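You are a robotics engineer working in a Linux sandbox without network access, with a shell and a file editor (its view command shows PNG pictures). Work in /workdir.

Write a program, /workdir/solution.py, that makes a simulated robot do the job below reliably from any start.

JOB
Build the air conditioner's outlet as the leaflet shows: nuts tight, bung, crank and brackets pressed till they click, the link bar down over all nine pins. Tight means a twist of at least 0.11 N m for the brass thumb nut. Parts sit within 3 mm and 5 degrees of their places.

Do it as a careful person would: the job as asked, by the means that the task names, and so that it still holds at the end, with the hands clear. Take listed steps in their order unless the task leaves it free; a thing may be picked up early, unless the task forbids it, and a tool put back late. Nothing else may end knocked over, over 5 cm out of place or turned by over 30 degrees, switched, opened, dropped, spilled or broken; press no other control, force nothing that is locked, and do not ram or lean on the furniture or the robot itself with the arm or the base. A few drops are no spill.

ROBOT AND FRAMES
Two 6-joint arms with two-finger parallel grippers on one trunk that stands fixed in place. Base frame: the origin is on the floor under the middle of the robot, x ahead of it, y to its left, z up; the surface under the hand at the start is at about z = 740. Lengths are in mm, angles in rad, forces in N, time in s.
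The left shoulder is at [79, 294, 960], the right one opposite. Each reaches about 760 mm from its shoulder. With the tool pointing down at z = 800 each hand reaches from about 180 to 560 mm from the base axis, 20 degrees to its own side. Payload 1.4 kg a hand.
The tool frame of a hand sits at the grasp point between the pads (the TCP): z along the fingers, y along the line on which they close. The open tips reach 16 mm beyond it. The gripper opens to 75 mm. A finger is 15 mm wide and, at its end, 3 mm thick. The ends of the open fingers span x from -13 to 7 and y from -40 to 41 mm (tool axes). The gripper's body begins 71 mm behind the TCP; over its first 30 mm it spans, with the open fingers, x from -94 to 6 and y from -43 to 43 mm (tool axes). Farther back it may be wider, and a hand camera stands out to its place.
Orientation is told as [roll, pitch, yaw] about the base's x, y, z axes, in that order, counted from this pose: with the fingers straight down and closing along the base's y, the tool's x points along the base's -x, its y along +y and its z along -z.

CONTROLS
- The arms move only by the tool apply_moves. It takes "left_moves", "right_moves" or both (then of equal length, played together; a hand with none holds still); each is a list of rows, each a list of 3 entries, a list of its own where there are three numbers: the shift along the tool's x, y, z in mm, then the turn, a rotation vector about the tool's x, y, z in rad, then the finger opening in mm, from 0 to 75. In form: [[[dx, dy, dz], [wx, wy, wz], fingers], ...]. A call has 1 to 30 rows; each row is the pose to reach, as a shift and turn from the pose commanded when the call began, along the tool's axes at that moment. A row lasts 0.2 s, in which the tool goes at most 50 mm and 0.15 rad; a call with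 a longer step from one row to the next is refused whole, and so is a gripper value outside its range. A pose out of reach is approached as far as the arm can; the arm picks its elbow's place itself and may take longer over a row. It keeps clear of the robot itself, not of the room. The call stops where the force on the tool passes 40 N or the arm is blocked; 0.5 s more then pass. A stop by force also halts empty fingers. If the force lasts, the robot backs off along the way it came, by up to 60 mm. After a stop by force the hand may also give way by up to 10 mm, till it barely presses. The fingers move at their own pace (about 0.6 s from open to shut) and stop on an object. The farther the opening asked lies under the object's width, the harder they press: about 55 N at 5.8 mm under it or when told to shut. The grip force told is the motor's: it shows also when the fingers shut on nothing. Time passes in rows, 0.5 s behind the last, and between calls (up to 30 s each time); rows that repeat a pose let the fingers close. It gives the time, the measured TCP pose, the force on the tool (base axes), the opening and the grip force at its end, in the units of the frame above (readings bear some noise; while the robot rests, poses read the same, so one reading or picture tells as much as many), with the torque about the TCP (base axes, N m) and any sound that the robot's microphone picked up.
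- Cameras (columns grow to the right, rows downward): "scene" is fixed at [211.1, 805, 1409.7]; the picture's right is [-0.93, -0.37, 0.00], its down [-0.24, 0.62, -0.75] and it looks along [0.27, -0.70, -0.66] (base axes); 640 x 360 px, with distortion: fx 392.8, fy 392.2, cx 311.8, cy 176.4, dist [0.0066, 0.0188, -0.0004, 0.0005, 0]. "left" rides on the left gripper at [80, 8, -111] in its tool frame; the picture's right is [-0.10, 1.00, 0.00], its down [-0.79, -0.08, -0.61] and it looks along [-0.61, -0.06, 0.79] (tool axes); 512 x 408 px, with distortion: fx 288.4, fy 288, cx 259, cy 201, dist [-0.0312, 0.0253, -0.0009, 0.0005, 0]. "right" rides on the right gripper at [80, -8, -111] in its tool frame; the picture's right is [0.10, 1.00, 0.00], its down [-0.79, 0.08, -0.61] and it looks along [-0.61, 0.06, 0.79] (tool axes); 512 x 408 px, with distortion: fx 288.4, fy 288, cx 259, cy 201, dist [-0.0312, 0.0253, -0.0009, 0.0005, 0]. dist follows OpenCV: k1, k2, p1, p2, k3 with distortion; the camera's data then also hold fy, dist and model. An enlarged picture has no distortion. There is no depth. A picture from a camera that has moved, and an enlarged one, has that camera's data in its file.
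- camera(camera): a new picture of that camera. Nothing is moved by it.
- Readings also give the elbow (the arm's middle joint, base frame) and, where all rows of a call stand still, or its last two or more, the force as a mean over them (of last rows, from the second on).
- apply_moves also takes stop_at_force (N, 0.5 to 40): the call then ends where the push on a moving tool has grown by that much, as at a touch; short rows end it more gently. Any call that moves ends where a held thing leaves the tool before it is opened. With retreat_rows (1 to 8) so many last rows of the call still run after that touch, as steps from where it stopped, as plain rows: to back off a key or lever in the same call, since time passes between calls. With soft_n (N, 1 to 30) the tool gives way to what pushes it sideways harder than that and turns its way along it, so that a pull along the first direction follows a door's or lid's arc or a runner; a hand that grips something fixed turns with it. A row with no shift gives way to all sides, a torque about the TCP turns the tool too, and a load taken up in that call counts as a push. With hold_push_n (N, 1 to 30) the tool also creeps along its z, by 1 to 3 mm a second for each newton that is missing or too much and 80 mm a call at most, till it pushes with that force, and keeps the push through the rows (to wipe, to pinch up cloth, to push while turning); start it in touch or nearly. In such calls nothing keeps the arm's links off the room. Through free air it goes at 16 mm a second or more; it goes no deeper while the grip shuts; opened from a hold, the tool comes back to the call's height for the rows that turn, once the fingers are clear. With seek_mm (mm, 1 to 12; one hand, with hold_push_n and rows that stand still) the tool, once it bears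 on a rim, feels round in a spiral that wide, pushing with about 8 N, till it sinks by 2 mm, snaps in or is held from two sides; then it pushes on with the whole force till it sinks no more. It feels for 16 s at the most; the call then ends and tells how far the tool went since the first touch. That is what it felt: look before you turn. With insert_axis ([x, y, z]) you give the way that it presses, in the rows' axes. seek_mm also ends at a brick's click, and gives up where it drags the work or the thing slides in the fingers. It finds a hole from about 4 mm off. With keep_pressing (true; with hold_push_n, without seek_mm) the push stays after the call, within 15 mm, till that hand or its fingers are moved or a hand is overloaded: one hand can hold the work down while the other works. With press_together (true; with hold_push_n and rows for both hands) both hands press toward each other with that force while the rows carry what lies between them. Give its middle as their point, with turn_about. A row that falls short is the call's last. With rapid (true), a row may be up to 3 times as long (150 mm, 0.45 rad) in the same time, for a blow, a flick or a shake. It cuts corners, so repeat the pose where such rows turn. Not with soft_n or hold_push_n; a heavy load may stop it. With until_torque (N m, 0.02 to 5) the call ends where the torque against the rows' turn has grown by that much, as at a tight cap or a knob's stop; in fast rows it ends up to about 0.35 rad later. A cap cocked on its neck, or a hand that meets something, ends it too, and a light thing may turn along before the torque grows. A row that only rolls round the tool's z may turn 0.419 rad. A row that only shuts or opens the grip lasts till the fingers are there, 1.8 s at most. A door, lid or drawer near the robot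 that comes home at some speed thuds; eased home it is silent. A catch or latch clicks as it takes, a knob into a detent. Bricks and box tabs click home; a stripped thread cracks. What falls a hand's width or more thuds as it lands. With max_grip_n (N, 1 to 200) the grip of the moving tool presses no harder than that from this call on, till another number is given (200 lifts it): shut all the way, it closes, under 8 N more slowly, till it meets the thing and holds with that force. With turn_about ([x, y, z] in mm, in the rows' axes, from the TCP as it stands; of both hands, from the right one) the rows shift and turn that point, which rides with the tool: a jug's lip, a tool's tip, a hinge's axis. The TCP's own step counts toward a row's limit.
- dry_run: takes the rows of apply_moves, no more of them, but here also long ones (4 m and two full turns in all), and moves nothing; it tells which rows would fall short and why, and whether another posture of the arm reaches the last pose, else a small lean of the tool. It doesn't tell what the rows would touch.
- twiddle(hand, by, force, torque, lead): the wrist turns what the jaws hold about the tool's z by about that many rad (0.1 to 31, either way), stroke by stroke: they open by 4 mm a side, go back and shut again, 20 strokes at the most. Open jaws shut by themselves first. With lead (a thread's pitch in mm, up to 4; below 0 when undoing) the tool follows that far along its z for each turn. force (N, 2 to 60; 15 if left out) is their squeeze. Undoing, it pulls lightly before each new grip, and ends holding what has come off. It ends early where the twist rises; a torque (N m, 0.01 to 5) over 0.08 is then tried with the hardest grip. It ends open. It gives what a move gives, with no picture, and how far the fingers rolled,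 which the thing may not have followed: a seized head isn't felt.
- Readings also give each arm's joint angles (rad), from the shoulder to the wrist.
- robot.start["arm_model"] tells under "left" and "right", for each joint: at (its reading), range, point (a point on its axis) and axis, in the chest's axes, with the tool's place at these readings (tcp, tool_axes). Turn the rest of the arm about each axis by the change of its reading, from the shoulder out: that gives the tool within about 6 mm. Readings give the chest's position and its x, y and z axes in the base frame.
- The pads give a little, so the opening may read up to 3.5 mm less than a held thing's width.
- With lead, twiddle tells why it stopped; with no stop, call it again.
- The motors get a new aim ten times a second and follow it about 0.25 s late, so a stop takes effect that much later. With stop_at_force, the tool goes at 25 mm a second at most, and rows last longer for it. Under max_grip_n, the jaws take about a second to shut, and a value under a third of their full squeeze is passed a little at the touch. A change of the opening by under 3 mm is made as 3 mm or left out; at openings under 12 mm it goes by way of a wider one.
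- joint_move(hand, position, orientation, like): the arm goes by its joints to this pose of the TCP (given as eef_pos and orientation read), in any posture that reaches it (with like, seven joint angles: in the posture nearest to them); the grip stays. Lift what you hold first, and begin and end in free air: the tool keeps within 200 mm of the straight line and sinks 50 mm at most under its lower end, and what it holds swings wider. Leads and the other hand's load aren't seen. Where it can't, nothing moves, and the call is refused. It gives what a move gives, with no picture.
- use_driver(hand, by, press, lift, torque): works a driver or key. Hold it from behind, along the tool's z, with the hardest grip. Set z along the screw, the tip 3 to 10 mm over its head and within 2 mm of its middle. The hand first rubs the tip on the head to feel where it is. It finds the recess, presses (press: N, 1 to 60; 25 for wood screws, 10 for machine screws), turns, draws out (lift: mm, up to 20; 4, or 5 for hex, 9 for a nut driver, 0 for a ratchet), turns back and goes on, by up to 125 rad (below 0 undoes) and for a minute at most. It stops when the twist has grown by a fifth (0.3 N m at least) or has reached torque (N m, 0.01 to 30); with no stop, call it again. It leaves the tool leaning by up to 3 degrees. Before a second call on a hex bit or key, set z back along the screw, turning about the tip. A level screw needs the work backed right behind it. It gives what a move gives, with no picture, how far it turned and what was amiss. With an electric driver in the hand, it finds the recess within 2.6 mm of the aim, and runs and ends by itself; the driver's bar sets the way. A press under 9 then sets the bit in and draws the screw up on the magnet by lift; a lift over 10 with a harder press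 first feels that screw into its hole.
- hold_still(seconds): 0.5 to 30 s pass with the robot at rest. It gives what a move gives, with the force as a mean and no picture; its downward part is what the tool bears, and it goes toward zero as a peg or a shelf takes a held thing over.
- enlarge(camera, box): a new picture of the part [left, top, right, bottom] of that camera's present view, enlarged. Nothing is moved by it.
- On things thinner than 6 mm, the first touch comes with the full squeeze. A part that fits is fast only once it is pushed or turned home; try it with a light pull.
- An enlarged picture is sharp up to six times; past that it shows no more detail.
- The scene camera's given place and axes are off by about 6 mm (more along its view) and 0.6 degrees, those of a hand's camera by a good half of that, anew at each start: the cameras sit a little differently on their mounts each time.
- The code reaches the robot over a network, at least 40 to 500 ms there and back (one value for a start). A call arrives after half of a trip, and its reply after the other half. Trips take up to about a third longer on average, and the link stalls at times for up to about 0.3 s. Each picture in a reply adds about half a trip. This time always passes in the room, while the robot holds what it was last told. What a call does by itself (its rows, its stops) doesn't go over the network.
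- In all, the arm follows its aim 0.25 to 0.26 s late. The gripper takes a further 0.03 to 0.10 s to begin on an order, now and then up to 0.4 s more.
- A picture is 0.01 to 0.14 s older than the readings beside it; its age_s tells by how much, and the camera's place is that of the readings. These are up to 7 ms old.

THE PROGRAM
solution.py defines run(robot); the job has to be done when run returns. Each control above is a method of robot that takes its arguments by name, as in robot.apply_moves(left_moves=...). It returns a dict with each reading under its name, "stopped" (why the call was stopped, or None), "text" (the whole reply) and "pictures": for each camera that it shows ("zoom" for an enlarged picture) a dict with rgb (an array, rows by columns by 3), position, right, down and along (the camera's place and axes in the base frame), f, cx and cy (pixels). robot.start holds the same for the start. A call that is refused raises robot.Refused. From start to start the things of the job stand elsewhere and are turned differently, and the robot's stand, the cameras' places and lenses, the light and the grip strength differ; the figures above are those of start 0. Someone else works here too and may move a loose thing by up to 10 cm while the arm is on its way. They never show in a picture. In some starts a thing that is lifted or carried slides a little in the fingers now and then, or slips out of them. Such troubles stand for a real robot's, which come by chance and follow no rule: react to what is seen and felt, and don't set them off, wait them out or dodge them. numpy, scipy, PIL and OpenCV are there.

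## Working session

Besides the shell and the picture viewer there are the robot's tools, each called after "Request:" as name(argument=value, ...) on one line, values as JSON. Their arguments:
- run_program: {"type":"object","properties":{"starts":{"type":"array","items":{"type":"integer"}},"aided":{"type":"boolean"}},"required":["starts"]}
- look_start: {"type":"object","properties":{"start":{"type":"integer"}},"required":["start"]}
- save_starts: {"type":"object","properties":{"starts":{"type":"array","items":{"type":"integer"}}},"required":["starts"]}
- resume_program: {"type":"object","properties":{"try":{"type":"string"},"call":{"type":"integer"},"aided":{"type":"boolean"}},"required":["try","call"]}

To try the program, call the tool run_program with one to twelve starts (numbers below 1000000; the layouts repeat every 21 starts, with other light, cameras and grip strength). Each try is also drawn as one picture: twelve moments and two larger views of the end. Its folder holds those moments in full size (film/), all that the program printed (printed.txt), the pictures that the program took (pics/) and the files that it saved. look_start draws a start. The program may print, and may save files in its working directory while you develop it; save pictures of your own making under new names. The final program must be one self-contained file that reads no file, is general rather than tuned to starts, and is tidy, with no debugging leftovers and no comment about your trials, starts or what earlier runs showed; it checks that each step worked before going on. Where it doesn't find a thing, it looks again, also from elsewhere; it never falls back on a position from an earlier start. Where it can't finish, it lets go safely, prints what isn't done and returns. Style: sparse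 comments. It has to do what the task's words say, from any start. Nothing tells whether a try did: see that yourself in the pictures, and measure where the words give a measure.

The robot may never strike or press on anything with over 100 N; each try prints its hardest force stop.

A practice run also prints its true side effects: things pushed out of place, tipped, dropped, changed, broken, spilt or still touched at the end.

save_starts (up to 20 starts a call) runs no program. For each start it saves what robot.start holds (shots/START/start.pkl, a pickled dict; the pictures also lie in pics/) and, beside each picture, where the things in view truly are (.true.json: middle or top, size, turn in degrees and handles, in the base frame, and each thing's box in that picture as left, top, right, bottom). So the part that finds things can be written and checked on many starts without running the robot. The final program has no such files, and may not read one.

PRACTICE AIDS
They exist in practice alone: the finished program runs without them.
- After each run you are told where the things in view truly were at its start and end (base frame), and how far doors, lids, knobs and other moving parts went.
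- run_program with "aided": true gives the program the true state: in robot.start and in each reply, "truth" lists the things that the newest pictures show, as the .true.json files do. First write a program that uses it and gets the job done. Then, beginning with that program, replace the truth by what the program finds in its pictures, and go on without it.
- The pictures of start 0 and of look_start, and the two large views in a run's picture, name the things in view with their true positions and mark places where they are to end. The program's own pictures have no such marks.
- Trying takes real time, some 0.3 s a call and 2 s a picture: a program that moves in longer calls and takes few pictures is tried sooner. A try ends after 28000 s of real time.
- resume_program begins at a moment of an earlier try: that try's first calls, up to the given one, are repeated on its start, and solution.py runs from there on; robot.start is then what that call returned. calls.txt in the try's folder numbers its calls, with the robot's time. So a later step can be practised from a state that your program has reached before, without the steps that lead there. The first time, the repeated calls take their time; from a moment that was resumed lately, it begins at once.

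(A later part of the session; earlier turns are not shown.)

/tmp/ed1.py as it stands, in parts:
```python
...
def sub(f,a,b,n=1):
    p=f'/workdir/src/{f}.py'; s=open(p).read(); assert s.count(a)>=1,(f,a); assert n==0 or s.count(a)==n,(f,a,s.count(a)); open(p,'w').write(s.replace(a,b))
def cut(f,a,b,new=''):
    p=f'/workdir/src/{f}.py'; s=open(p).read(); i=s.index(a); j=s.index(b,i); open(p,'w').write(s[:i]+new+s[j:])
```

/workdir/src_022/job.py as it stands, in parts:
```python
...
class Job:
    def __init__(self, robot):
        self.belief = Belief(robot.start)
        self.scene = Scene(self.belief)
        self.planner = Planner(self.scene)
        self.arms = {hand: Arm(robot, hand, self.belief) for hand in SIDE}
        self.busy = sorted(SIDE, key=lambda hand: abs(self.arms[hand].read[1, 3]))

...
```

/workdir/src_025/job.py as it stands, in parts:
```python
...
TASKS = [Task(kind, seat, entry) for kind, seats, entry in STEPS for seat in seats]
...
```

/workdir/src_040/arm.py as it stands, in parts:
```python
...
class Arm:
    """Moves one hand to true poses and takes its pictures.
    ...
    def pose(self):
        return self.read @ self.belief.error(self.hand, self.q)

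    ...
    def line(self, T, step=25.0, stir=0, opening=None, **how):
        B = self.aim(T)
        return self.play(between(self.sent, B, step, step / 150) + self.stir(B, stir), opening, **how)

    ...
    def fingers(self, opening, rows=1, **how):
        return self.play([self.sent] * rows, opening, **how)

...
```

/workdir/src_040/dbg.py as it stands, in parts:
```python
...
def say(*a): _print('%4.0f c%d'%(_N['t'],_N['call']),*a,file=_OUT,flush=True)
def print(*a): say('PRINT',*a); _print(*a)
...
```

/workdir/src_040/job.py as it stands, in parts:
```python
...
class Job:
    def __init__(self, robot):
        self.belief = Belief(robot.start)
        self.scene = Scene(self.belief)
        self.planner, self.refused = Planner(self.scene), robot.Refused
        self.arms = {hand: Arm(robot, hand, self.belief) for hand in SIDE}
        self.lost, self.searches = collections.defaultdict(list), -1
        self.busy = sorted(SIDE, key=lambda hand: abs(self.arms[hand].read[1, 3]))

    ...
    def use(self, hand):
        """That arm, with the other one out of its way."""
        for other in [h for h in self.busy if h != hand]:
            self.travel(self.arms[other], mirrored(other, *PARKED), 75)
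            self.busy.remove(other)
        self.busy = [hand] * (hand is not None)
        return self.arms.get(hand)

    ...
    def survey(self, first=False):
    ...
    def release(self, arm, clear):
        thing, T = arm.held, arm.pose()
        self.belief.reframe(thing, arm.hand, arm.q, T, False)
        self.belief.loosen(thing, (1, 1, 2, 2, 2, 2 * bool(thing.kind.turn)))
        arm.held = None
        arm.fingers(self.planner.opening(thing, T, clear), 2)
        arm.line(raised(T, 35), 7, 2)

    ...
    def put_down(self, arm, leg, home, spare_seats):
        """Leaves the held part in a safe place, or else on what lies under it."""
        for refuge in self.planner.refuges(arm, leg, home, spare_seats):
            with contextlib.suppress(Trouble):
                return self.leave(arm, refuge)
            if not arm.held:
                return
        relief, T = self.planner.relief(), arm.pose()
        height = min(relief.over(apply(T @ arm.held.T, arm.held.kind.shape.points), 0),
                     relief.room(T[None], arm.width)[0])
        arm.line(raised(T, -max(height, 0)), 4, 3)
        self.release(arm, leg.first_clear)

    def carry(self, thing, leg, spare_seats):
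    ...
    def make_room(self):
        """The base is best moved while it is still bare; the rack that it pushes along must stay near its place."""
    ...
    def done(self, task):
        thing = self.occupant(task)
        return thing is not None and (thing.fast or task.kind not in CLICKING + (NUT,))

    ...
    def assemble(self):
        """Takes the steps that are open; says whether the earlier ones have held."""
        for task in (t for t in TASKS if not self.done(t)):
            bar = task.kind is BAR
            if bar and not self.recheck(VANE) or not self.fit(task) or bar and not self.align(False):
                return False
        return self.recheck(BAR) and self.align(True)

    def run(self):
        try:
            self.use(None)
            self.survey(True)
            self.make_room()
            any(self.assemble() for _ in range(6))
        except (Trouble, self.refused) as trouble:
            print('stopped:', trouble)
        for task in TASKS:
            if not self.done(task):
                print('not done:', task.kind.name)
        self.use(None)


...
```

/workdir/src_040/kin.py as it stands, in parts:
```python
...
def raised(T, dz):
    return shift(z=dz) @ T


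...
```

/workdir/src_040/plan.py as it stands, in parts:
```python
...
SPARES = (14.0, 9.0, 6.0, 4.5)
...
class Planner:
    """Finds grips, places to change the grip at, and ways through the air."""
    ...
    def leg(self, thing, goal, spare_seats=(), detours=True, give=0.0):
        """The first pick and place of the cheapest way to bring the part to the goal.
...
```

```bash
cd /workdir && sed -n 1,330p src/plan.py
```

```text
# ---------------------------------------------------------------- room for the gripper

def skin(rings, step):
    """Points on the sides of a solid."""
    pts = []
    for a, b in zip(rings, rings[1:]):
        for t in np.linspace(0, 1, int(np.linalg.norm(b - a, axis=1).max() / step) + 2):
            ring = a + (b - a) * t
            for p, q in zip(ring, np.roll(ring, -1, 0)):
                pts += list(np.linspace(p, q, int(np.linalg.norm(q - p) / step) + 1, endpoint=False))
    return np.array(pts)


def gripper_cloud():
    """Points on the shut gripper, the side that each opens to, and the grade of berth that it needs."""
    groups = [(skin(s, (4, 7, 12)[i % 3]), 1 - 2 * (i // 3), i % 3) for i, s in enumerate(finger_solids(0))]
    bulk = [block(-96, 8, -46, 46, -92, -52), block(-96, 8, -1, 1, -53, -52), block(-75, -13, -30, 30, -195, -92),
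            [level(oblong(62, 86, -22, 22), -103), level(oblong(66, 98, -22, 22), -122),
             level(oblong(40, 80, -22, 22), -150)],
            block(0, 60, -8, 8, -128, -116)]
    groups += [(skin(s, 15), 0, 2) for s in bulk]
    return (np.vstack([g[0] for g in groups]).astype(np.float32),
            *(np.concatenate([np.full(len(g[0]), g[k]) for g in groups]) for k in (1, 2)))


CLOUD, CLOUD_SIDE, CLOUD_GRADE = gripper_cloud()
BERTHS = ((1, 0.8), (3, 2.5), (6, 7), (14, 22), (26, 28))


class Relief:
    """The height of what stands at each place, grown by each berth (sideways, upwards)."""

    def __init__(self, things, low=(-100, -760), high=(1020, 820), floor=TABLE, extra=None):
        self.low = vec(*low)
        self.height = np.full(tuple(np.subtract(high, low)), floor, np.float32)
        for shape, T, grow in things:
            for rings, (normals, offsets) in zip(shape.solids, shape.hulls):
                normals = normals @ T[:3, :3].T
                self.add(apply(T, np.vstack(rings)), normals, offsets + normals @ T[:3, 3], grow)
            if shape.well is not None:
                cv2.fillConvexPoly(self.height, np.int32((apply(T, shape.well)[:, :2] - self.low)[:, ::-1] * 16),
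                                   TABLE + 4, shift=4)
        if extra is not None:
            self.height = np.maximum(self.height, extra(self))
        grown, maps, last = self.height, [], 0
        for aside, above in BERTHS:
            grown, last = cv2.dilate(grown, disc(aside - last)), aside
            maps.append(grown + above)
        self.maps = np.array(maps)

    def add(self, corners, normals, offsets, grow):
        at = np.clip(np.floor(corners[:, :2].min(0) - self.low - grow - 1), 0, None).astype(int)
        to = np.clip(np.ceil(corners[:, :2].max(0) - self.low + grow + 2), 0, None).astype(int)
        part = self.height[at[0]:to[0], at[1]:to[1]]
        if part.size:
            mask = np.zeros(part.shape, np.uint8)
            cv2.fillConvexPoly(mask, cv2.convexHull(np.int32((corners[:, :2] - self.low - at)[:, ::-1] * 16)), 1,
                               shift=4)
            top, roofs = np.full(part.shape, -1e4, np.float32), normals[:, 2] > 0.3
            planes = (offsets[roofs] - (np.argwhere(mask) + self.low + at) @ normals[roofs, :2].T) / normals[roofs, 2]
            top[mask > 0] = planes.min(1, initial=corners[:, 2].max())
            np.maximum(part, cv2.dilate(top, disc(grow)), part)

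    @contextlib.contextmanager
    def lowered(self, by):
        """For a while, the fingertips may come that much too low."""
        self.maps[0] -= by
        yield
        self.maps[0] += by

    def cells(self, pts):
        i = np.clip((pts[..., :2] - (self.low - 0.5).astype(np.float32)).astype(np.int32), 0,
                    np.array(self.height.shape) - 1)
        return i[..., 0], i[..., 1]

    def over(self, pts, grade):
        """How far the lowest of the points lies over its berth."""
        return (pts[..., 2] - self.maps[(grade,) + self.cells(pts)]).min(-1)

    def room(self, Ts, openings, more=0, least=0):
        """The same for the gripper at each of the tool poses."""
        out = np.zeros(len(Ts))
        grade = np.clip(CLOUD_GRADE + more, least, len(BERTHS) - 1)
        for i in range(0, len(Ts), 500):
            T = Ts[i:i + 500].astype(np.float32)
            opening = np.broadcast_to(openings, len(Ts))[i:i + 500, None, None]
            half = (opening * CLOUD_SIDE[:, None] / 2).astype(np.float32)
            pts = CLOUD @ T[:, :3, :3].transpose(0, 2, 1) + T[:, None, :3, 3] + half * T[:, None, :3, 1]
            out[i:i + 500] = self.over(pts, grade)
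        return out


# ---------------------------------------------------------------- grips

ALL_ROUND = range(0, 180, 15)
STANDING, LYING = np.eye(4), rot_y(math.pi / 2)
NUT_GRIP, NUT_OPENING = 9.8, 29.0
PADS = (((0, 0, 8.5), 0.0), ((1, 0, 12.5), 0.3), ((3, 0, 14), 0.8))
# Where a part can be held: the point between the pads, about how wide it is there,
# the headings of the closing line in the given axes, and a cost.
HOLDS = {
    BUNG: [((0, 0, 13.5), 17, STANDING, [90], 0), ((0, 0, 15), 17, STANDING, [90], 0.3)],
    NUT: [((0, 0, NUT_GRIP), 19.8, STANDING, [90], 0)],
    MOTOR: [((0, 0, z), 28.2, STANDING, range(60, 121, 10), c) for z, c in ((11, 0), (15.5, 0.6))] +
           [((0, 0, 27.5), 5, STANDING, ALL_ROUND, 2)],
    CRANK: [((0, 0, z), 13, STANDING, (0, 30, 60, 84, 96, 120, 150), 0) for z in (13, 17, 21, 29)] +
           [((0, 0, 17.5), 35, LYING, [0], 2)] +
           [((x, 7.55, 32), 28.1, STANDING, [90], 1.2 + abs(x) / 3) for x in (-1, 0, 1)],
    BRACKET: [((x, 0, z), 30, STANDING, [90], abs(x) / 5) for x in (-2, 0, 2) for z in (19, 28)] +
             [((0, y, z), 11.8, STANDING, [0], c) for y, z, c in ((0, 18, 0), (10, 28, 0.5), (-10, 28, 0.5))] +
             [((x, y * s, z), w, LYING, [90 + a * s for a in angles], 2) for x in (-1.5, 1.5) for s in (1, -1)
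              for y, z, w, angles in ((0, 22.6, 38.5, (30, 40)), (2.6, 18.2, 41.5, (53, 63)), (7, 17.5, 35, (90,)))],
    VANE: [((0, y, z), 2.5, STANDING, [0], abs(y) / 30)
           for y, z in ((2, 46), (-3, 42), (-8, 40), (-13, 38), (-18, 35), (11, 42), (15, 36))] +
          [((0, 17, z), 4.4, STANDING, ALL_ROUND, 7) for z in (60, 62.3)] +
          [((0, -1.7, z), 46.2, STANDING, [90], 1.5) for z in (25, 35)] +
          [((0, 0, 4.5), 7.8, STANDING, range(0, 180, 30), 3)] +
          [((x * s, -1.7, 23), 46.2, STANDING, [90 + 5 * s], 2 + x / 2)
           for s in (1, -1) for x in (-1.5, -0.5, 0.5, 1.5, 2.5)],
    BAR: [((x, 0, z), w, STANDING, [a], c + abs(x) / 45) for x in (-111.5, -31.5, 48.5)
          for z, w, a, c in ((6, 13.9, 90, 0), (9, 23.4, 0, 0.6), (10, 23.4, 0, 1))],
    LOUVRE: [((x, 0, 1), 42, STANDING, [90], abs(x) / 40) for x in range(-100, 101, 5)],
    BASE: [((x, RAIL_Y, 11), 22, STANDING, [90], abs(x) / 100) for x in range(-165, 100, 40)] +
          [((x, 61.8, 15), 3.2, STANDING, [90], 0.5 + abs(x) / 100) for x in range(-165, 100, 40)] +
          [((x, y, 11), 18, STANDING, [0], 2.5) for x, y in SOCKETS]}
SPARES = (14.0, 9.0, 6.0, 4.5)
# How far over its seat a part may be when the fingers open.
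LEFT_AT = {BUNG: -1.5, MOTOR: 1.5, NUT: 5.0, CRANK: -1.0, VANE: 1.0, BAR: 1.0, BRACKET: -1.5, LOUVRE: 1.0}


class Grips:
    """Every way to hold a kind of part, as tool poses in the part's axes."""

    def __init__(self, kind):
        self.kind, self._clear = kind, {}
        pitches = sorted({*range(-180, 180, 10), -135, -45, 45, 55, 65, 135}) if kind in SMALL else range(-50, 51, 5)
        rows = []
        for centre, nominal, axes, headings, cost in HOLDS[kind]:
            pts = kind.shape.points[np.linalg.norm(kind.shape.points - centre, axis=1) < 130]
            for yaw in [a - 90 + flip for a in headings for flip in (0, 180)[:2 if kind.turn == 360 else 1]]:
                for pitch in pitches:
                    for pad, extra in PADS:
                        G = pose(centre) @ axes @ aimed((0, 0, 0), yaw, pitch) @ pose(-vec(*pad))
                        local = apply(inv(G), pts)
                        near = local[np.abs(local[:, 1]) < nominal / 2 + 25]
                        low, high = self.shut(near)
                        if abs(high - low - nominal) < 1.2:
                            extra += 1.5 * any(abs(np.ptp(self.shut(near - 2 * way)) - nominal) > 1.2
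                                               for way in (UP, -G[2, :3]))
                            G = G @ shift(y=(low + high) / 2)
                            span = 2 * np.abs(local[:, 1] - (low + high) / 2).max()
                            rows.append((G, high - low, span, apply(G, pad), cost + extra))
        self.G, self.width, self.span, self.centre, self.cost = map(np.array, zip(*rows))

    @staticmethod
    def rim(pts):
        """How far the points lie within the fingers' outline, as seen along the closing line."""
        x, _, z = pts.T
        return np.minimum(np.minimum(16 - z, 7 - x),
                          (x - np.interp(z, (-54, -33, -11.4, 16), (-96, -49, -26, -5.5))) * 0.8)

    @staticmethod
    def shut(pts):
        """Where the two pads meet these points, if they do so well inside their rims and nothing else is met."""
        (_, y, z), rim = pts.T, Grips.rim(pts)
        pad = (rim > 1.2) & (z > -11)
        if not pad.any():
            return 0, 0
        low, high = y[pad].min(), y[pad].max()
        out = np.maximum(low - y, y - high)
        met = (rim > -0.6) & (z > -95) & (out > np.interp(z, (-50, -49, -33, -11.4), (-99, 3, 2, 0.5)))
        return (0, 0) if met.any() else (low, high)

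    def clear(self, T):
        """For each grip, the width that the fingers must open past to come down over the part at T, or inf."""
        key = tuple(np.round(T[2, :3], 2))
        if key not in self._clear:
            R = pose(R=T[:3, :3])
            Ts, clear = R @ self.G, np.full(len(self.G), np.inf)
            own = Relief([(self.kind.shape, R, 0)], (-240, -240), (240, 240), -1000)
            for widths in (self.width, self.span):
                k = np.flatnonzero((Ts[:, 2, 2] < -0.3) & (np.abs(Ts[:, 2, 1]) < 0.45) & (clear == np.inf) &
                                   (widths < 62))
                k = k[own.room(Ts[k], widths[k] + SPARES[2]) > 0]
                clear[k] = widths[k]
            self._clear[key] = clear
        return self._clear[key]


def fingertip_poses():
    """Tool poses that bring the lowest point of the fingertips to the origin, and the opening in each."""
    pitches, rolls = (-30, -15, 0, 15, 30, 40, 48, 55), ((3, 0), (25, 0), (40, 0), (52, 0), (58, 30), (65, 30))
    rows = []
    for yaw, pitch, (roll, opening), side in itertools.product(range(-180, 180, 15), pitches, rolls, (1, -1)):
        R = aimed((0, 0, 0), yaw, pitch, roll * side)
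        tips = apply(R, (CLOUD + np.outer(CLOUD_SIDE, (0, opening / 2, 0)))[CLOUD[:, 2] > 10])
        rows += [(pose(-tips[tips[:, 2].argmin()]) @ R, opening)] * (tilt(R) < 70 * DEG)
    return map(np.array, zip(*rows))


def upright(kind, T):
    """A round part's pose, spun so that its x leans up as far as it can."""
    return T @ rot_z(math.atan2(T[2, 1], T[2, 0])) if kind.turn == 0 and abs(T[2, 2]) < 0.95 else T


def likenesses(kind):
    return [rot_z(a * DEG) for a in range(0, 360, kind.turn or 15)]


Site = collections.namedtuple('Site', 'T anchor entry cost')
Leg = collections.namedtuple('Leg', 'hand G width centre site onto cost first_clear last_clear index')


class Planner:
    """Finds grips, places to change the grip at, and ways through the air."""

    def __init__(self, scene):
        self.scene, self.belief, self.grips, self.shunned = scene, scene.belief, functools.lru_cache(Grips), []
        feet = Shape([rod(64, 800, 1400, root(hand)[:2]) for hand in SIDE], step=500)
        self.body = Relief([(BEAM, np.eye(4), 0), (feet, np.eye(4), 0)], high=(200, 820), floor=0)

    def relief(self, but=None):
        things = [(BEAM, np.eye(4), 0)]
        for t in sorted(self.scene.standing(but), key=lambda t: t.kind not in BOARDS):
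            known = t.seat is not None or t in self.belief.things
            things.append((t.kind.shape, t.T, 8 if t.kind is LEAFLET else 0 if known else 4))
        return Relief(things, extra=self.strange)

    def spread(self, relief, grid):
        """A map on the scene's coarse grid, brought to the relief's."""
        M = np.array([[CELL, 0, GRID_Y[0] - relief.low[1]], [0, CELL, GRID_X[0] - relief.low[0]]])
        return cv2.warpAffine(grid.astype(np.uint8), M, relief.height.shape[::-1]) > 0

    def strange(self, relief):
        """Things that are no part of the job are given a hand's width."""
        return TABLE + np.float32(45) * self.spread(relief, self.scene.strange)

    def postures(self, hand, Ts):
        x = self.belief.x[self.belief.part(hand)]
        return joints(hand, inv(about(root(hand), x[Belief.ROOT])) @ Ts) - x[:6]

    def reach(self, hand, Ts, rise=45):
        return np.minimum(slack(self.postures(hand, Ts)), slack(self.postures(hand, raised(Ts, rise))))

    def allowed(self, hand, Ts, openings):
        """Whether the robot, which goes by its own readings, takes these poses to be clear of its body."""
        ok = Ts[:, 0, 3] > 340
        k = np.flatnonzero(~ok)
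        if len(k):
            read = np.array([forward(hand, q) for q in self.postures(hand, Ts[k])])
            ok[k] = self.body.room(read, np.broadcast_to(openings, len(Ts))[k], least=2) > 0
        return ok

    def price(self, relief, hand, Ts, widths, clears, weight=1.0):
        """What it costs to hold something with each of these tool poses; inf where it can't be done."""
        ease = self.reach(hand, Ts)
        cost = weight * (np.arccos(np.clip(-Ts[:, 2, 2], -1, 1)) / 0.75) ** 2
        cost += np.interp(ease, (0.045, 0.1, 0.17), (2.3, 0.6, 0))
        cost[ease < 0.045] = np.inf
        for openings, more, fine in ((clears + SPARES[3], 0, np.inf), (widths, 0, np.inf), (clears + SPARES[2], 0, 1.0),
                                     (clears + SPARES[0], 0, 0.5), (clears + SPARES[1], 1, 0.7)):
            k = np.flatnonzero(cost < np.inf)
            cost[k[relief.room(Ts[k], openings[k], more) < 0]] += fine
        k = np.flatnonzero(cost < np.inf)
        cost[k[~self.allowed(hand, Ts[k], clears[k] + SPARES[0])]] = np.inf
        return cost

    def prices(self, relief, kind, T, only=None, weight=1.0):
        """For each hand and grip, the price with the part at T and which likeness of it has that."""
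        grips, like = self.grips(kind), np.array(likenesses(kind))
        cost = np.full((len(SIDE), len(grips.G), len(like)), np.inf)
        clears = np.array([grips.clear(T @ S) for S in like]).T
        for h, hand in enumerate(SIDE):
            g, s = np.nonzero((clears < np.inf) & (True if only is None else only[h][:, None]))
            if len(g) and shoulder_distance(hand, T[:3, 3]) < 800:
                cost[h, g, s] = self.price(relief, hand, T @ like[s] @ grips.G[g], grips.width[g], clears[g, s], weight)
        return cost.min(2), cost.argmin(2)

    def possible(self, arm, T, give):
        """Whether the tool can go there with what it holds, or stops short by no more than give."""
        return self.reach(arm.hand, T[None], 20)[0] > 0.005 and self.relief().room(T[None], arm.grip_width)[0] > -give

    def opening(self, thing, T, clear):
        """How wide the fingers may open around the part with the tool at T."""
        relief = self.relief(thing)
        return min(clear + next((s for s in SPARES if relief.room(T[None], clear + s)[0] > 0), SPARES[-1]), 75)

    def way(self, arm, goal, opening):
        """Postures that lead up, across and down to the goal."""
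        relief, hand, widest = self.relief(), arm.hand, max(opening, arm.width)

        def room(Ts):
            over = relief.room(Ts, widest, 4)
            if arm.held:
                load = apply(arm.held.T, arm.held.kind.shape.points[::5])
                over = np.minimum(over, relief.over(load @ Ts[:, :3, :3].transpose(0, 2, 1) + Ts[:, None, :3, 3], 4))
            return over

        def within(q):
            return np.clip(q, Q_LOW + 0.035, Q_HIGH - 0.035)

        ends = np.array([arm.pose(), goal])
        if gap(*ends)[0] > 45:
            # A long way leads over anything that may stand there unseen.
            relief.maps[4] = np.maximum(relief.maps[4], TABLE + 80)
        up, down = ([within(joints(hand, arm.aim(raised(T, rise))))
                     for rise in np.linspace(0, need, math.ceil(need / 25) + 1)]
                    for T, need in zip(ends, np.clip(-room(ends), 0, 150)))
        best = None
        for back, out in ((0, 0), (0.1, 0), (0, 0.25), (0.2, 0), (0.1, 0.45), (0.35, 0), (0.3, 0.45), (0.5, 0)):
            across = within(np.linspace(up[-1], down[-1], 24) - vec(0, back, out, -out / 2, 0, 0))
            read = np.array([forward(hand, q) for q in across])
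            true = read @ np.array([self.belief.error(hand, q) for q in across])
            worst = min(room(true).min() + 8, self.body.room(read, widest, least=2).min())
            if slack(across).min() > -0.01 and (best is None or worst > best[0]):
                best = worst, list(across[[0, -1]]) * bool(back + out)
                if worst > 0:
                    break
        return up[1:] + (best[1] if best else []) + down[::-1]

    def vantages(self, hand, p, wide):
        """Tool poses from which the camera has a free view of p, each from another side, the best first."""
        relief, eye = self.relief(), self.belief.mount(hand)[:3, 3]
        rows = [(aimed(p, yaw, pitch) @ pose(-vec(*spot)), cost + abs(pitch - 15) / 40)
                for spot, cost in (((15, 0, 70), 1.5 * wide), ((20, 0, 130), 0.7), ((0, 0, 200), 1.8 - wide))
                for yaw in range(-180, 180, 20) for pitch in range(-20, 61, 10)]
        Ts, cost = map(np.array, zip(*rows))
        q = self.postures(hand, Ts)
```

```bash
cd /workdir && sed -n 331,640p src/plan.py
```

```text
        cost += 0.25 * np.abs(q[:, 5]) + 8 * np.maximum(0.2 - slack(q), 0)
        ok = slack(q) > 0.08
        ok[ok] = relief.room(Ts[ok], 75, 3) > 0
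        ok[ok] = self.allowed(hand, Ts[ok], 85)
        rays = Ts[:, :3, :3] @ eye + Ts[:, :3, 3] - p
        cost += 2 * (relief.over(p + rays[:, None] * np.linspace(0.2, 1, 25)[:, None], 3) < -22)
        chosen = []
        for i in np.flatnonzero(ok)[np.argsort(cost[ok])]:
            chosen += [i] * all(unit(rays[i]) @ unit(rays[j]) < 0.92 for j in chosen)
        return list(Ts[chosen[:4]])

    def pull(self, thing, moves):
        """The hand, the opening, a pose with a fingertip on the thing, and the first of the moves that it can make."""
        relief, own = self.relief(thing), Relief([(thing.kind.shape, thing.T, 0)], floor=0)
        pts, (turns, openings) = apply(thing.T, thing.kind.shape.points), fingertip_poses()
        middle, steps = vec(*pts.mean(0)[:2], pts[:, 2].max()), np.arange(-8, 9) * 2.5
        spots = np.array([shift(x, y) for x in steps for y in steps])
        options = []
        for hand in SIDE:
            near = middle + 8 * unit((root(hand) - middle) * (1, 1, 0))
            cost = self.price(relief, hand, pose(near) @ turns, openings, openings - SPARES[3])
            for k in [k for k in np.argsort(cost)[:40] if cost[k] < np.inf]:
                Ts, widths = pose(middle) @ spots @ turns[k], np.full(len(spots), openings[k])
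                touch = np.float32(-own.room(Ts, widths) - BERTHS[0][1]).reshape(len(steps), -1)
                sink = np.minimum(touch - cv2.erode(touch, np.ones((3, 3))), 20).ravel()
                Ts[:, 2, 3] += touch.ravel()
                good = (sink < 2.5) & (touch.ravel() > -5)
                Ts, widths = Ts[good], widths[good]
                total = self.price(relief, hand, Ts, widths, widths - SPARES[3], 0.5)
                total += np.linalg.norm(spots[good, :2, 3], axis=1) / 5 + sink[good] / 3
                options += [(total[i], hand, Ts[i], openings[k]) for i in np.argsort(total)[:3] if total[i] < np.inf]
        for move in moves[:12]:
            for _, hand, T, opening in sorted(options, key=lambda o: o[0]):
                Ts = np.array([pose(move * share) @ T for share in (0, 0.25, 0.5, 0.75, 1)])
                if self.reach(hand, Ts).min() > 0.03 and relief.room(Ts, opening).min() > 1.5:
                    return hand, opening, T, move

    def grippable(self, thing, T):
        return self.prices(self.relief(thing), thing.kind, upright(thing.kind, T))[0].min() < np.inf

    def shifts(self, thing):
        """Moves over free ground that start a part on its way to where it is easier to grip, the best first."""
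        relief, kind, options = self.relief(thing), thing.kind, []
        pts = apply(thing.T, kind.shape.points[::3])
        pts = pts[pts[:, 2] > pts[:, 2].min() + 3.5]
        steps = level(np.vstack([circle(far, 12) for far in (25, 50, 80)]), 0)
        ways, seen = [[]], set()
        for _ in range(3):
            ways, starts = [], ways * (not options)
            for way, step in [(way, step) for way in starts for step in steps]:
                move = sum(way, step)
                p, cell = thing.middle() + move, tuple(np.round(move / 30))
                swept = np.vstack([pts + move - step * share for share in (0, 0.2, 0.4, 0.6)])
                if way and cell in seen or relief.over(swept, 0) <= 0 or self.scene.inside(p) < 35:
                    continue
                seen.add(cell)
                ways.append(way + [step])
                cost = self.prices(relief, kind, pose(move) @ upright(kind, thing.T))[0]
                far = shoulder_distance(nearest_hand(p), p)
                if cost.min() < np.inf or 580 < far < shoulder_distance(nearest_hand(p), p - move) - 15:
                    ease = np.log1p(np.isfinite(cost).sum()) - min(cost.min(), 20)
                    options.append((np.linalg.norm(move) / 60 + far / 150 - ease, ways[-1][0]))
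        return [move for _, move in sorted(options, key=lambda o: o[0])]

    @contextlib.contextmanager
    def drawn_in(self, far):
        """The scene as it would be with the base that much nearer, and the rack pushed along by it."""
        scene = self.scene
        with self.belief.trial():
            scene.base.T = shift(-far) @ scene.base.T
            for rack in scene.all(RACK):
                push = max(RACK.high[1] + BASE.high[1] - abs(apply(inv(scene.base.T), rack.middle())[1]), 0)
                for thing in [rack] + scene.loose(BAR) + scene.loose(LOUVRE):
                    thing.T = shift(-push * (far > 0)) @ thing.T
            yield

    def shortfall(self, thing, goal, margin=0, dearest=np.inf):
        """By how much the base lies too far away for the part to be put in its place."""
        for far in range(0, 150, 6):
            with self.drawn_in(far - margin):
                if thing.kind not in SMALL and self.grippable(thing, thing.T):
                    leg = self.leg(thing, goal)
                    served = leg and leg.cost < dearest
                else:
                    served = self.grippable(thing, raised(self.world(goal), LEFT_AT[thing.kind]))
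            if served:
                return far
        return 0

    def late_shortfall(self, spare):
        """The same for the long parts, which need most reach; up to spare mm are given for an easier grip."""
        scene, things, far = self.scene, self.scene.things, [0]
        for i, task in enumerate(TASKS):
            if task.kind not in SMALL:
                fitted = [Thing(t.kind, seat=t.seat) for t in TASKS[:i]]
                scene.things = [t for t in things if all(t.kind is not f.kind for f in fitted)] + fitted
                for thing in scene.loose(task.kind):
                    goal = Site(task.seat, scene.base, task.entry, 0)
                    far += [self.shortfall(thing, goal, 6), spare and min(self.shortfall(thing, goal, 6, 8), spare)]
        scene.things = things
        return max(far)

    def haul(self, far):
        """The hand and the grip with which the base is best slid that much nearer."""
        base, grips = self.scene.base, self.grips(BASE)
        cost = grips.cost
        for share in (0, 1):
            with self.drawn_in(share * far):
                cost = cost + self.prices(self.relief(base), BASE, base.T)[0]
        h, g = np.unravel_index(cost.argmin(), cost.shape)
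        return (list(SIDE)[h], grips.G[g], grips.width[g]) if cost[h, g] < np.inf else None

    def stroke(self, nut, centre):
        """The hand, pitch, pad point and the two yaws of the longest clockwise stroke about centre."""
        relief, yaws, best = self.relief(nut), np.arange(-360, 360, 5), (0, None)
        for hand in [h for h in SIDE if shoulder_distance(h, centre) < 760]:
            for pitch in range(0, 51, 5):
                for pad, extra in PADS:
                    Ts = np.array([aimed(centre, yaw, pitch) @ pose(-vec(*pad)) for yaw in yaws[:72]])
                    ok = self.reach(hand, Ts, 25) > 0.07
                    ok[ok] = relief.room(Ts[ok], NUT_OPENING) > 0
                    edges = np.flatnonzero(np.diff(np.concatenate([[0], ok, ok, [0]]))).reshape(-1, 2)
                    for first, end in edges:
                        worth = min(yaws[end - 1] - yaws[first], 180) - 1.5 * pitch - 30 * extra + 200
                        if worth > best[0] and end - first > 5:
                            middle, half = (yaws[end - 1] + yaws[first]) / 2, min(yaws[end - 1] - yaws[first], 180) / 2
                            best = worth, (hand, pitch, vec(*pad), middle + half, middle - half)
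        return best[1]

    def clearings(self, relief, radius):
        """Flat, free spots before each arm and between them."""
        height = relief.height
        edge = cv2.dilate(height, disc(1)) > cv2.erode(height, disc(1)) + 0.3
        inland = cv2.erode(self.scene.table().astype(np.uint8), disc(36 / CELL)) > 0
        fit_for = self.spread(relief, self.scene.bare & inland) & (height == TABLE)
        for thing in self.scene.things:
            if thing.kind in BOARDS:
                fit_for |= np.abs(height - thing.T[2, 3] - BOARDS[thing.kind]) < 0.4
                for x, y, r, _ in HOLLOWS.get(thing.kind, ()):
                    i, j = relief.cells(apply(thing.T, (x, y, 0)))
                    edge[i - r:i + r, j - r:j + r] = True
        free = cv2.distanceTransform((fit_for & ~edge).astype(np.uint8), cv2.DIST_L2, 3)
        away = cv2.distanceTransform((height < TABLE + 24).astype(np.uint8), cv2.DIST_L2, 3)
        cells = np.argwhere((free > radius)[::4, ::4]) * 4
        worth = np.minimum(free, radius + 15)[tuple(cells.T)] + 0.5 * np.minimum(away, 110)[tuple(cells.T)]
        spots = []
        for wish in [(x, y * s) for x, y in ((330, 300), (450, 300), (330, 70), (450, 70))
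                     for s in (1, -1)] * bool(len(cells)):
            i, j = cells[(worth - 0.4 * np.linalg.norm(cells + relief.low - wish, axis=1)).argmax()]
            spot = vec(*(relief.low + (i, j)), height[i, j])
            spots += [spot] * all(np.linalg.norm(spot - s) > 40 for s in spots)
        return spots

    def sites(self, relief, kind, T, spare_seats):
        """Where a part that lies at T could be set down to be taken anew."""
        sites = []
        yaws = [rot_z(a * DEG) for a in range(0, 360, 30)]
        if kind is VANE:
            holes = [(b, shift(x, y, 5)) for b in self.scene.all(VANE_BLOCK) for x, y in VANE_NESTS]
            for anchor, at in holes + [(self.scene.base, seat) for seat in spare_seats]:
                sites += [Site(at @ yaw, anchor, 10, 0.5) for yaw in yaws]
        if kind is BAR and tilt(T) < 5 * DEG and T[2, 3] < TABLE + 25:
            sites.append(Site(T @ rot_z(math.pi), None, 0, 1.0))
        elif kind is BAR:
            sites += [Site(rack.T @ shift(0, y, RACK.high[2]) @ yaw, None, 0, 1.0)
                      for rack in self.scene.all(RACK) for y in (-42, 42) for yaw in yaws[::6]]
        if kind is BRACKET:
            sites += [Site(shift(115, y, 4.7) @ rot_z(math.pi / 2), b, 10.3, 0.3) for b in self.scene.all(PARTS_BLOCK)
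                      for y in (-25, 25)]
        rests = kind.rests[:{CRANK: 3, BRACKET: 2, MOTOR: 1, BUNG: 2, NUT: 2, VANE: 3}.get(kind, 0)]
        if not kind.turn:
            # A round part that is let go a little aslant rights itself.
            rests = rests + [kind.set_down(rot_y(10 * DEG))]
        level = pose(R=upright(kind, T)[:3, :3])
        if kind in SMALL and level[2, 2] < 0.7 and all(np.linalg.norm(level[2, :3] - r[2, :3]) > 0.15 for r in rests):
            rests = rests + [kind.set_down(level)]
        for spot in self.clearings(relief, 0.6 * kind.radius + 4) if rests else ():
            for rest in rests:
                stands = rest[2, 2] > 0.99
                fee = ({VANE: 9, BRACKET: 2} if stands else {BUNG: 3, NUT: 3, VANE: 3}).get(kind, 0.5)
                sites += [Site(pose(spot) @ yaw @ rest, None, 0, fee)
                          for yaw in yaws[:(kind.turn // 30 or 1) if stands else None]]
        pts = kind.shape.points[::3]
        return [s for s in sites for p in [apply(self.world(s), pts)]
                if relief.over(p[p[:, 2] > p[:, 2].min() + s.entry + 3.5], 1) > 0]

    def home(self, thing):
        """The site at which the part lies now."""
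        board = next((t for t, inside in self.scene.beneath(thing.middle()) if inside > 0), None)
        if board is None or board.kind is RACK:
            return Site(thing.T, None, 0, 0)
        depth = TABLE + BOARDS[board.kind] - apply(thing.T, thing.kind.shape.corners)[:, 2].min()
        return Site(inv(board.T) @ thing.T, board, depth * (depth > 5 and thing.T[2, 2] > 0.98), 0)

    def refuges(self, arm, leg, home, spare_seats):
        """Legs to where the held part can be left the way up that it was; a hole first, if that is best."""
        thing, relief, was = arm.held, self.relief(), self.world(home)
        kind, options = thing.kind, []
        home = home._replace(cost=9 * (kind is VANE and not home.entry and was[2, 2] > 0.9) - 0.5)
        for site in [home] + self.sites(relief, kind, was, spare_seats):
            T = self.world(site)
            ontos = np.array([S for S in likenesses(kind) if (T @ S)[2, :3] @ was[2, :3] > 0.95])
            if len(ontos):
                widths = np.full(len(ontos), leg.width)
                cost = self.price(relief, arm.hand, T @ ontos @ inv(thing.T), widths,
                                  widths - leg.width + leg.first_clear)
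                cost += site.cost + shoulder_distance(nearest_hand(T[:3, 3]), T[:3, 3]) / 100
                options.append(leg._replace(site=site, onto=ontos[cost.argmin()], cost=min(cost.min(), 50 + site.cost),
                                            last_clear=leg.first_clear))
        options = sorted((o for o in options if o.cost < 40 or o.site is home), key=lambda o: o.cost)
        return options[:1] + [o for o in options[1:] if not o.site.entry][:1]

    @staticmethod
    def world(site):
        return site.T if site.anchor is None else site.anchor.T @ site.T

    def shun(self, leg):
        """A grip that has failed, and those much like it, cost more with each failure."""
        self.shunned.append(leg.index)

    def dislike(self, hand, Gs):
        alike = [np.abs(Gs - G)[:, :3, :3].max((1, 2)) < 0.1 for h, G in self.shunned if h == hand]
        return sum(alike, np.zeros(len(Gs))) ** 2

    def pinches(self, thing, relief):
        """Tool poses, as low as there is room, at which the fingers would shut on the part; with width and cost."""
        pts, rows = apply(thing.T, thing.kind.shape.points), []
        own = Relief([(thing.kind.shape, thing.T, 0)], floor=0)
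        for yaw, pitch, roll, ahead in itertools.product(range(-180, 180, 10), (-30, -15, 0, 15, 30, 45, 55),
                                                         (0, -15, 15), (-16, -8, 0, 8, 16)):
            p = thing.middle() + apply(rot_z(yaw * DEG), (ahead, 0, -3))
            T = lowest = aimed(p, yaw, pitch, roll) @ shift(z=-11)
            width = min(np.ptp(pts @ T[:3, 1]), 60)
            for _ in range(3):
                T = raised(lowest, max(0.2 - relief.room(np.array([lowest] * 2), width + vec(0, SPARES[2])).min(), 0))
                local = apply(inv(T), pts)
                low, high = Grips.shut(local)
                lowest, T, width = *(A @ shift(y=(low + high) / 2) for A in (lowest, T)), high - low
            if 2 < width < 68 and own.room(T[None], width + SPARES[2])[0] > 0:
                near = local[Grips.rim(local) > 1.2]
                a, b = (near[np.abs(near[:, 1] - y) < 0.7][:, ::2] for y in (low, high))
                askew = np.linalg.norm(a[:, None] - b, axis=2).min() / width
                unsure = sum(abs(np.ptp(Grips.shut(local - 2 * way)) - width) > 1.2
                             for way in vec(T[2, :3], (1, 0, 0), (-1, 0, 0)))
                rows += [(T, width, 12 * askew + 1.5 * unsure)] * bool(askew < 0.35)
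        return rows

    def rough_leg(self, thing):
        """Where none of the usual grips serves: any pinch that will lift the part, and a clearing to leave it in."""
        kind, relief, options = thing.kind, self.relief(thing), []
        rows = self.pinches(thing, relief)
        lying = kind.set_down(pose(R=thing.T[:3, :3]))
        sites = np.array([pose(spot) @ rot_z(a * DEG) @ lying for spot in self.clearings(relief, kind.radius + 5)
                          for a in range(0, 360, 30)])
        if not rows or not len(sites):
            return None
        Ts, widths, costs = map(np.array, zip(*rows))
        Gs, bare = inv(thing.T) @ Ts, Relief([], floor=0)
        for hand in SIDE:
            cost = costs + self.price(relief, hand, Ts, widths, widths) + 3 * self.dislike(hand, Gs)
            for i in [i for i in np.argsort(cost)[:5] if cost[i] < np.inf]:
                drop = max(1 - bare.room((lying @ Gs[i])[None], widths[i] + SPARES[0])[0], 0)
                there, width = raised(sites, drop), np.full(len(sites), widths[i])
                total = cost[i] + drop / 3 + self.price(relief, hand, there @ Gs[i], width, width)
                total += np.abs([shoulder_distance(hand, T[:3, 3]) - 350 for T in there]) / 50
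                site = Site(there[total.argmin()], None, 0, 0)
                options.append(Leg(hand, Gs[i], widths[i], apply(Gs[i], (0, 0, 11)), site, np.eye(4), total.min(),
                                   widths[i], widths[i], (hand, Gs[i])))
        return min((leg for leg in options if leg.cost < np.inf), key=lambda leg: leg.cost, default=None)

    def leg(self, thing, goal, spare_seats=(), detours=True, give=0.0):
        """The first pick and place of the cheapest way to bring the part to the goal.

        With give, the fingertips may come to rest on what lies around the part, that much short of their grip."""
        kind, relief = thing.kind, self.relief(thing)
        grips, like = self.grips(kind), likenesses(kind)
        now, end = upright(kind, thing.T), self.world(goal)
        with relief.lowered(give):
            first, first_like = self.prices(relief, kind, now)
        with relief.lowered(1.5 * (kind is BAR)):
            weight = 4.0 if kind in CLICKING else 2.0
            last, last_like = self.prices(relief, kind, raised(end, LEFT_AT[kind]), weight=weight)
        last += 2 * grips.cost * (kind in CLICKING)
        carry = np.array([grips.cost + 2.5 + self.dislike(hand, grips.G) for hand in SIDE])
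        total, sites, there = [first + carry + last], [goal], [last_like]
        if total[0].min() > 9 and detours and first.min() < np.inf and last.min() < np.inf:
            between = self.sites(relief, kind, now, spare_seats)
            for only in (np.isfinite(first) | np.isfinite(last), None):
                if between and min(t.min() for t in total) > (9 if only is not None else 18):
                    cost, which = map(np.array, zip(*[self.prices(relief, kind, self.world(s), only) for s in between]))
                    fee = np.array([s.cost + sum(gap(self.world(s), T)[0] for T in (now, end)) / 700
                                    for s in between])[:, None, None]
                    onward = (cost + carry + last).min((1, 2), keepdims=True) + fee
                    for _ in range(2 * (only is None)):
                        further = (cost + carry + (cost + onward).min(0)).min((1, 2), keepdims=True) + fee
                        onward = np.minimum(onward, further)
                    total += list(first + carry + cost + onward)
                    sites, there = sites + between, there + list(which)
        s, h, g = np.unravel_index(np.argmin(total), np.shape(total))
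        if total[s][h, g] == np.inf:
            return None
        S, onto = inv(thing.T) @ now @ like[first_like[h, g]], like[there[s][h, g]]
        return Leg(list(SIDE)[h], S @ grips.G[g], grips.width[g], apply(S, grips.centre[g]), sites[s], onto @ inv(S),
                   total[s][h, g], grips.clear(thing.T @ S)[g], grips.clear(self.world(sites[s]) @ onto)[g],
                   (list(SIDE)[h], grips.G[g]))
```

```bash
cd /workdir && cat /tmp/ed1.py && cat src/dbg.py | cut -c1-260
```

```text
import re
def sub(f,a,b,n=1):
    p=f'/workdir/src/{f}.py'; s=open(p).read(); assert s.count(a)>=1,(f,a); assert n==0 or s.count(a)==n,(f,a,s.count(a)); open(p,'w').write(s.replace(a,b))
def cut(f,a,b,new=''):
    p=f'/workdir/src/{f}.py'; s=open(p).read(); i=s.index(a); j=s.index(b,i); open(p,'w').write(s[:i]+new+s[j:])


# ---- debug
import time as _time, traceback as _tb, pickle as _pk
np.set_printoptions(precision=1,suppress=True,linewidth=200)
_OUT=open('out.txt','w'); _N=dict(pic=0,t=0,call=0,job=None); _print=print
def say(*a): _print('%4.0f c%d'%(_N['t'],_N['call']),*a,file=_OUT,flush=True)
def print(*a): say('PRINT',*a); _print(*a)
def _p(T): return '%s y%.0f t%.0f'%(T[:3,3],heading(T)/DEG,tilt(T)/DEG)
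def _wrap(cls,name,before=None,after=None):
    f=getattr(cls,name)
    def g(*a,**k):
        if before: before(*a,**k)
        r=f(*a,**k)
        if after: after(r,*a,**k)
        return r
    setattr(cls,name,g)
def _note(r,arm,reply):
    _N['t']=reply['time']; _N['call']+=reply is not arm.robot.start
    ex=[l[:150] for l in reply['text'].split('\n') if not l.startswith(('left_','right_','chest','time','left joints','right joints','stops so far','picture','Picture')) and reply is not arm.robot.start]
    if ex or _N.get('press'): say('    !',arm.hand[0],'F',arm.force,'M',np.array(reply[arm.hand+'_ft_torque']).round(2).tolist(),'z%.1f'%arm.pose()[2,3],'w',arm.width,*ex)
_wrap(Arm,'note',None,_note)
class _TimeUp(BaseException): pass
def _look(v,arm,*a,**k):
    _N['pic']+=1; _N['call']+=1; v.n=_N['pic']; v.items=[]
    if v.n>_N.get('limit',900): raise _TimeUp()
_FITS=[]
_wrap(Arm,'look',None,_look)
def _snap(v):
    im=(255*(v.img[:,:,::-1].clip(0,255)/255.)**.75).astype(np.uint8)
    for uv,good in v.items:
        for p in uv[::2]: cv2.circle(im,tuple(np.round(p*8).astype(int)),5,(0,255,0) if good else (0,0,255),-1,cv2.LINE_AA,3)
    cv2.putText(im,str(v.n),(4,400),0,.6,(0,255,255),1); cv2.imwrite('v%03d.jpg'%v.n,im,[cv2.IMWRITE_JPEG_QUALITY,80])
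def _see(f,S,v,t,least=.55,slip=None):
    if _N.get('quiet') or least==0: return
    T=v.T@inv(S.belief.mount(v.hand))@t.T if t.held else t.T
    _C=inv(v.T); _FITS.append(dict(n=v.n,kind=t.kind.name,held=t.held,C=_C@(v.T@inv(S.belief.mount(v.hand))@f.T if t.held else f.T),cam=v.T,mount=S.belief.mount(v.hand),hand=v.hand,opening=v.opening,score=f.score,amount=f.amount,good=f.good,
        screens=[(next((k.name for k in KINDS if k.shape is s),'beam'),_C@To) for s,To in (() if t.held else S.screens(v,t,T))]))
    v.items.append((edge_points(t.kind.shape,v,T,screens=() if t.held else S.screens(v,t,T))[1],f.good)); _snap(v)
    say('    v%d'%v.n,'held' if t.held else 'see',t.kind.name,'%.2f/%d s%.0f'%(f.score,f.amount,f.surprise),f.update[2]/MM_DEG,'' if f.good else 'BAD')
_wrap(Scene,'see',None,_see)
_wrap(Scene,'turn_round',None,lambda r,S,v,b:say('    way %.2f'%S.right_way,_p(b.T)))
def _study(r,S,V):
    _N['quiet']=0
    for t in S.things: say('  thing',t.kind.name,_p(t.T),'w%.2f'%t.worth)
_wrap(Scene,'study',lambda *a:_N.update(quiet=1),_study)
_wrap(Scene,'examine',None,lambda r,S,v,t:say('  examine',t.kind.name,r,_p(t.T),'w%.2f'%t.worth))
_wrap(Scene,'forget',lambda S,t:say('  forget',t.kind.name,_p(t.T)))
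_wrap(Belief,'match_fingers',None,lambda r,B,h,V:say('fingers',h,r,B.x[B.part(h,B.MOUNT)]/MM_DEG))
_wrap(Job,'fit',lambda J,t:say('FIT',t.kind.name,t.seat[:3,3],'cpu%.0f'%_time.process_time()),lambda r,J,t:say('FITTED',t.kind.name,'base',_p(J.scene.base.T)))
_wrap(Job,'carry',lambda J,t,l,*_:say(' carry',t.kind.name,l.hand,'w%.1f cost%.1f'%(l.width,l.cost),'from',_p(t.T@l.G),'to',_p(J.planner.world(l.site)@l.onto@l.G),l.site.anchor.kind.name if l.site.anchor else 'table'))
_wrap(Job,'place',lambda J,a,s,o:say(' place w',a.width,a.reply[a.hand+'_grip_force']),lambda r,J,a,s,o:say(' placed F',a.force))
_wrap(Job,'release',lambda J,a,c:say('   release w',a.width))
_wrap(Job,'lift',None,lambda r,J,a,l:say(' picked inhand',log(a.held.T@l.G)/MM_DEG))
_wrap(Scene,'sort_out',lambda S,v,t:say(' sort_out',_p(t.T)),lambda r,S,v,t:say(' sorted',r,_p(t.T)))
_wrap(Job,'turn_back',lambda *a:say(' turn_back'))
_wrap(Job,'align',lambda *a:say('ALIGN'),lambda r,*a:say('ALIGNED',r))
_wrap(Arm,'trim',lambda a:say('      trim',(a.spun(a.read,a.ahead-a.lead)-a.sent)[:3,3],'%.1f'%(gap(a.read,a.sent)[1]/DEG)))
_wrap(Job,'read_seat',None,lambda r,J,a,t,g:say(' measure',t.kind.name,*([None] if r is None else (r[:3,3],Rotation.from_matrix(r[:3,:3]).as_euler('zyx',True)[::-1])),'ray',unit(apply(inv(J.scene.base.T)@a.pose(),(80,0,-111))-g[:3,3])*10,'base',J.scene.base.T[
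_wrap(Planner,'stroke',None,lambda r,*a:say(' stroke',r))
_wrap(Arm,'press',lambda *a:_N.update(press=1),lambda *a:_N.update(press=0))
_wrap(Job,'put_down',lambda *a:say(' put_back'))
_wrap(Planner,'refuges',None,lambda r,P,*a:say(' refuges',[(_p(P.world(l.site)),l.site.entry,round(l.cost,1)) for l in r]))
_wrap(Planner,'haul',None,lambda r,P,far:say(' haul',far,r and (r[0],_p(P.scene.base.T@r[1]),r[2])))
_wrap(Job,'slide',lambda *a:_N.update(press=1),lambda *a:_N.update(press=0))
_wrap(Job,'survey',lambda *a:_N.update(press=0))
_wrap(Job,'watch',None,lambda r,J,a,an,g,*_:say('     at',(a.pose()@a.held.T-g)[:3,3],Rotation.from_matrix((a.pose()@a.held.T@inv(g))[:3,:3]).as_rotvec()/DEG,'F',a.force))
_misfit=misfit
def misfit(k,T,g):
    r=_misfit(k,T,g); say('   misfit',np.array(r)); return r
_play=Arm.play
def _pl(a,poses,opening=None,**how):
    r=_play(a,poses,opening,**how)
    if 'until_torque' in how: say('   turn',how,r,len(poses),'F',a.force,'M',a.reply[a.hand+'_ft_torque'],'w',a.width,a.reply[a.hand+'_grip_force'],'yaw%.0f'%(heading(a.pose()@DOWN)/DEG))
    return r
Arm.play=_pl
def run(robot):
    J=_N['job']=Job(robot)
    only=ONLY(robot.start) if 'ONLY' in globals() else None
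    if only and isinstance(only[0],str): EXPERIMENT(J,only[0]); only=only[1:]
    if only:
        keep=[id(z) for i in only for z in STEPS[i][1]]; fit0=J.fit; J.fit=lambda t: fit0(t) if id(t.seat) in keep else True; rc=J.recheck; J.recheck=lambda k: rc(k) if {4,5,6}<=set(only) else True; al=J.align; J.align=lambda k: al(k) if {4,5,6}<=set(only) els
    try: J.run()
    except _TimeUp: print('TIME UP')
    except Exception: say(_tb.format_exc()); _print(_tb.format_exc()[-300:])
    _pk.dump(_FITS,open('fits.pkl','wb')); say('scales',J.belief.x[84:]*100)
    say('END cpu%.0f'%_time.process_time())
_leg=Planner.leg
_wrap(Planner,'shortfall',lambda *a:_N.update(nodump=1),lambda r,*a:(say(' shortfall',r),_N.update(nodump=0)))
_wrap(Planner,'pull',None,lambda r,P,t,m:say(' pull',t.kind.name,len(m),r and (r[0],r[1],_p(r[2]),r[3])))
_wrap(Job,'drag',lambda *a:_N.update(press=1),lambda *a:_N.update(press=0))
_wrap(Job,'search',lambda J,k:J.scene.missing(k) and say(' search',k.name),None)
def _lg(P,thing,goal,spare=(),detours=True,give=0):
    r=_leg(P,thing,goal,spare,detours,give)
    if r is None and detours and not _N.get('nodump'): _pk.dump((P.belief.x,[(t.kind.name,t.T,t.seat,t is thing) for t in P.scene.things],P.scene.bare,P.scene.strange,P.scene.outline,goal.T),open('nogrip%d.pkl'%_N['call'],'wb'))
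    return r
Planner.leg=_lg
```

```bash
cd /workdir && python - <<'E'
exec(open('/tmp/ed1.py').read())
sub('job','''        self.planner, self.refused = Planner(self.scene), robot.Refused
''','''        self.planner = Planner(self.scene)
''')
sub('job','''            if not arm.held:
                return
        relief, T = self.planner.relief(), arm.pose()
''','''            if not arm.held:
                return
        self.lower(arm, leg.first_clear)

    def lower(self, arm, clear):
        relief, T = self.planner.relief(), arm.pose()
''')
sub('job','''        arm.line(raised(T, -max(height, 0)), 4, 3)
        self.release(arm, leg.first_clear)
''','''        arm.line(raised(T, -max(height, 0)), 4, 3)
        self.release(arm, clear)
''')
cut('job','    def run(self):','\n\ndef run(robot)','''    def retire(self):
        """Lets go of whatever the fingers still hold, and takes the hands away."""
        for arm in self.arms.values():
            if arm.held:
                self.lower(arm, arm.width)
            elif arm.opening < arm.width - 2:
                arm.fingers(arm.width + SPARES[1], 2)
        self.use(None)

    def run(self):
        try:
            self.use(None)
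            self.survey(True)
            self.make_room()
            any(self.assemble() for _ in range(6))
        except Exception as trouble:
            print('stopped:', trouble)
        for task in TASKS:
            if not self.done(task):
                print('not done:', task.kind.name)
        try:
            self.retire()
        except Exception as trouble:
            print('the hands may not be clear:', trouble)
''')
sub('dbg',"def print(*a): say('PRINT',*a); _print(*a)","def print(*a):\n    say('PRINT',*a); _print(*a)\n    if isinstance(a[-1],Exception) and not isinstance(a[-1],Trouble): say(_tb.format_exc())")
E
cat > src/e5.py <<'E'

def EXPERIMENT(J,what):
    if what=='held':
        def watch(*a,**k): raise RuntimeError('forced error with a part in the hand')
        J.watch=watch
    if what=='nut':
        play=Arm.play
        def pl(a,poses,opening=None,**how):
            if 'until_torque' in how: raise RuntimeError('forced error with the fingers on the nut')
            return play(a,poses,opening,**how)
        Arm.play=pl
E
X=e5 ./mk.sh "{0:['held',4],1:['nut',1,2],5:['held',8]}"; tail -50 src/job.py | head -40
```

```text
            for _ in range(3):
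                try:
                    if vane.seat is None:
                        self.turn_back(vane, task)
                    self.settle(self.busy[0], vane, task.seat, task.seat, trusting)
                    break
                except Trouble as trouble:
                    print('again:', trouble)
                    if not vane.lodged or gap(vane.T @ VANE_PIN, self.scene.base.T @ task.seat @ VANE_PIN)[0] > 5.5:
                        break
            if not self.done(task):
                return False
        return True

    def assemble(self):
        """Takes the steps that are open; says whether the earlier ones have held."""
        for task in (t for t in TASKS if not self.done(t)):
            bar = task.kind is BAR
            if bar and not self.recheck(VANE) or not self.fit(task) or bar and not self.align(False):
                return False
        return self.recheck(BAR) and self.align(True)

    def retire(self):
        """Lets go of whatever the fingers still hold, and takes the hands away."""
        for arm in self.arms.values():
            if arm.held:
                self.lower(arm, arm.width)
            elif arm.opening < arm.width - 2:
                arm.fingers(arm.width + SPARES[1], 2)
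        self.use(None)

    def run(self):
        try:
            self.use(None)
            self.survey(True)
            self.make_room()
            any(self.assemble() for _ in range(6))
        except Exception as trouble:
            print('stopped:', trouble)
        for task in TASKS:
```

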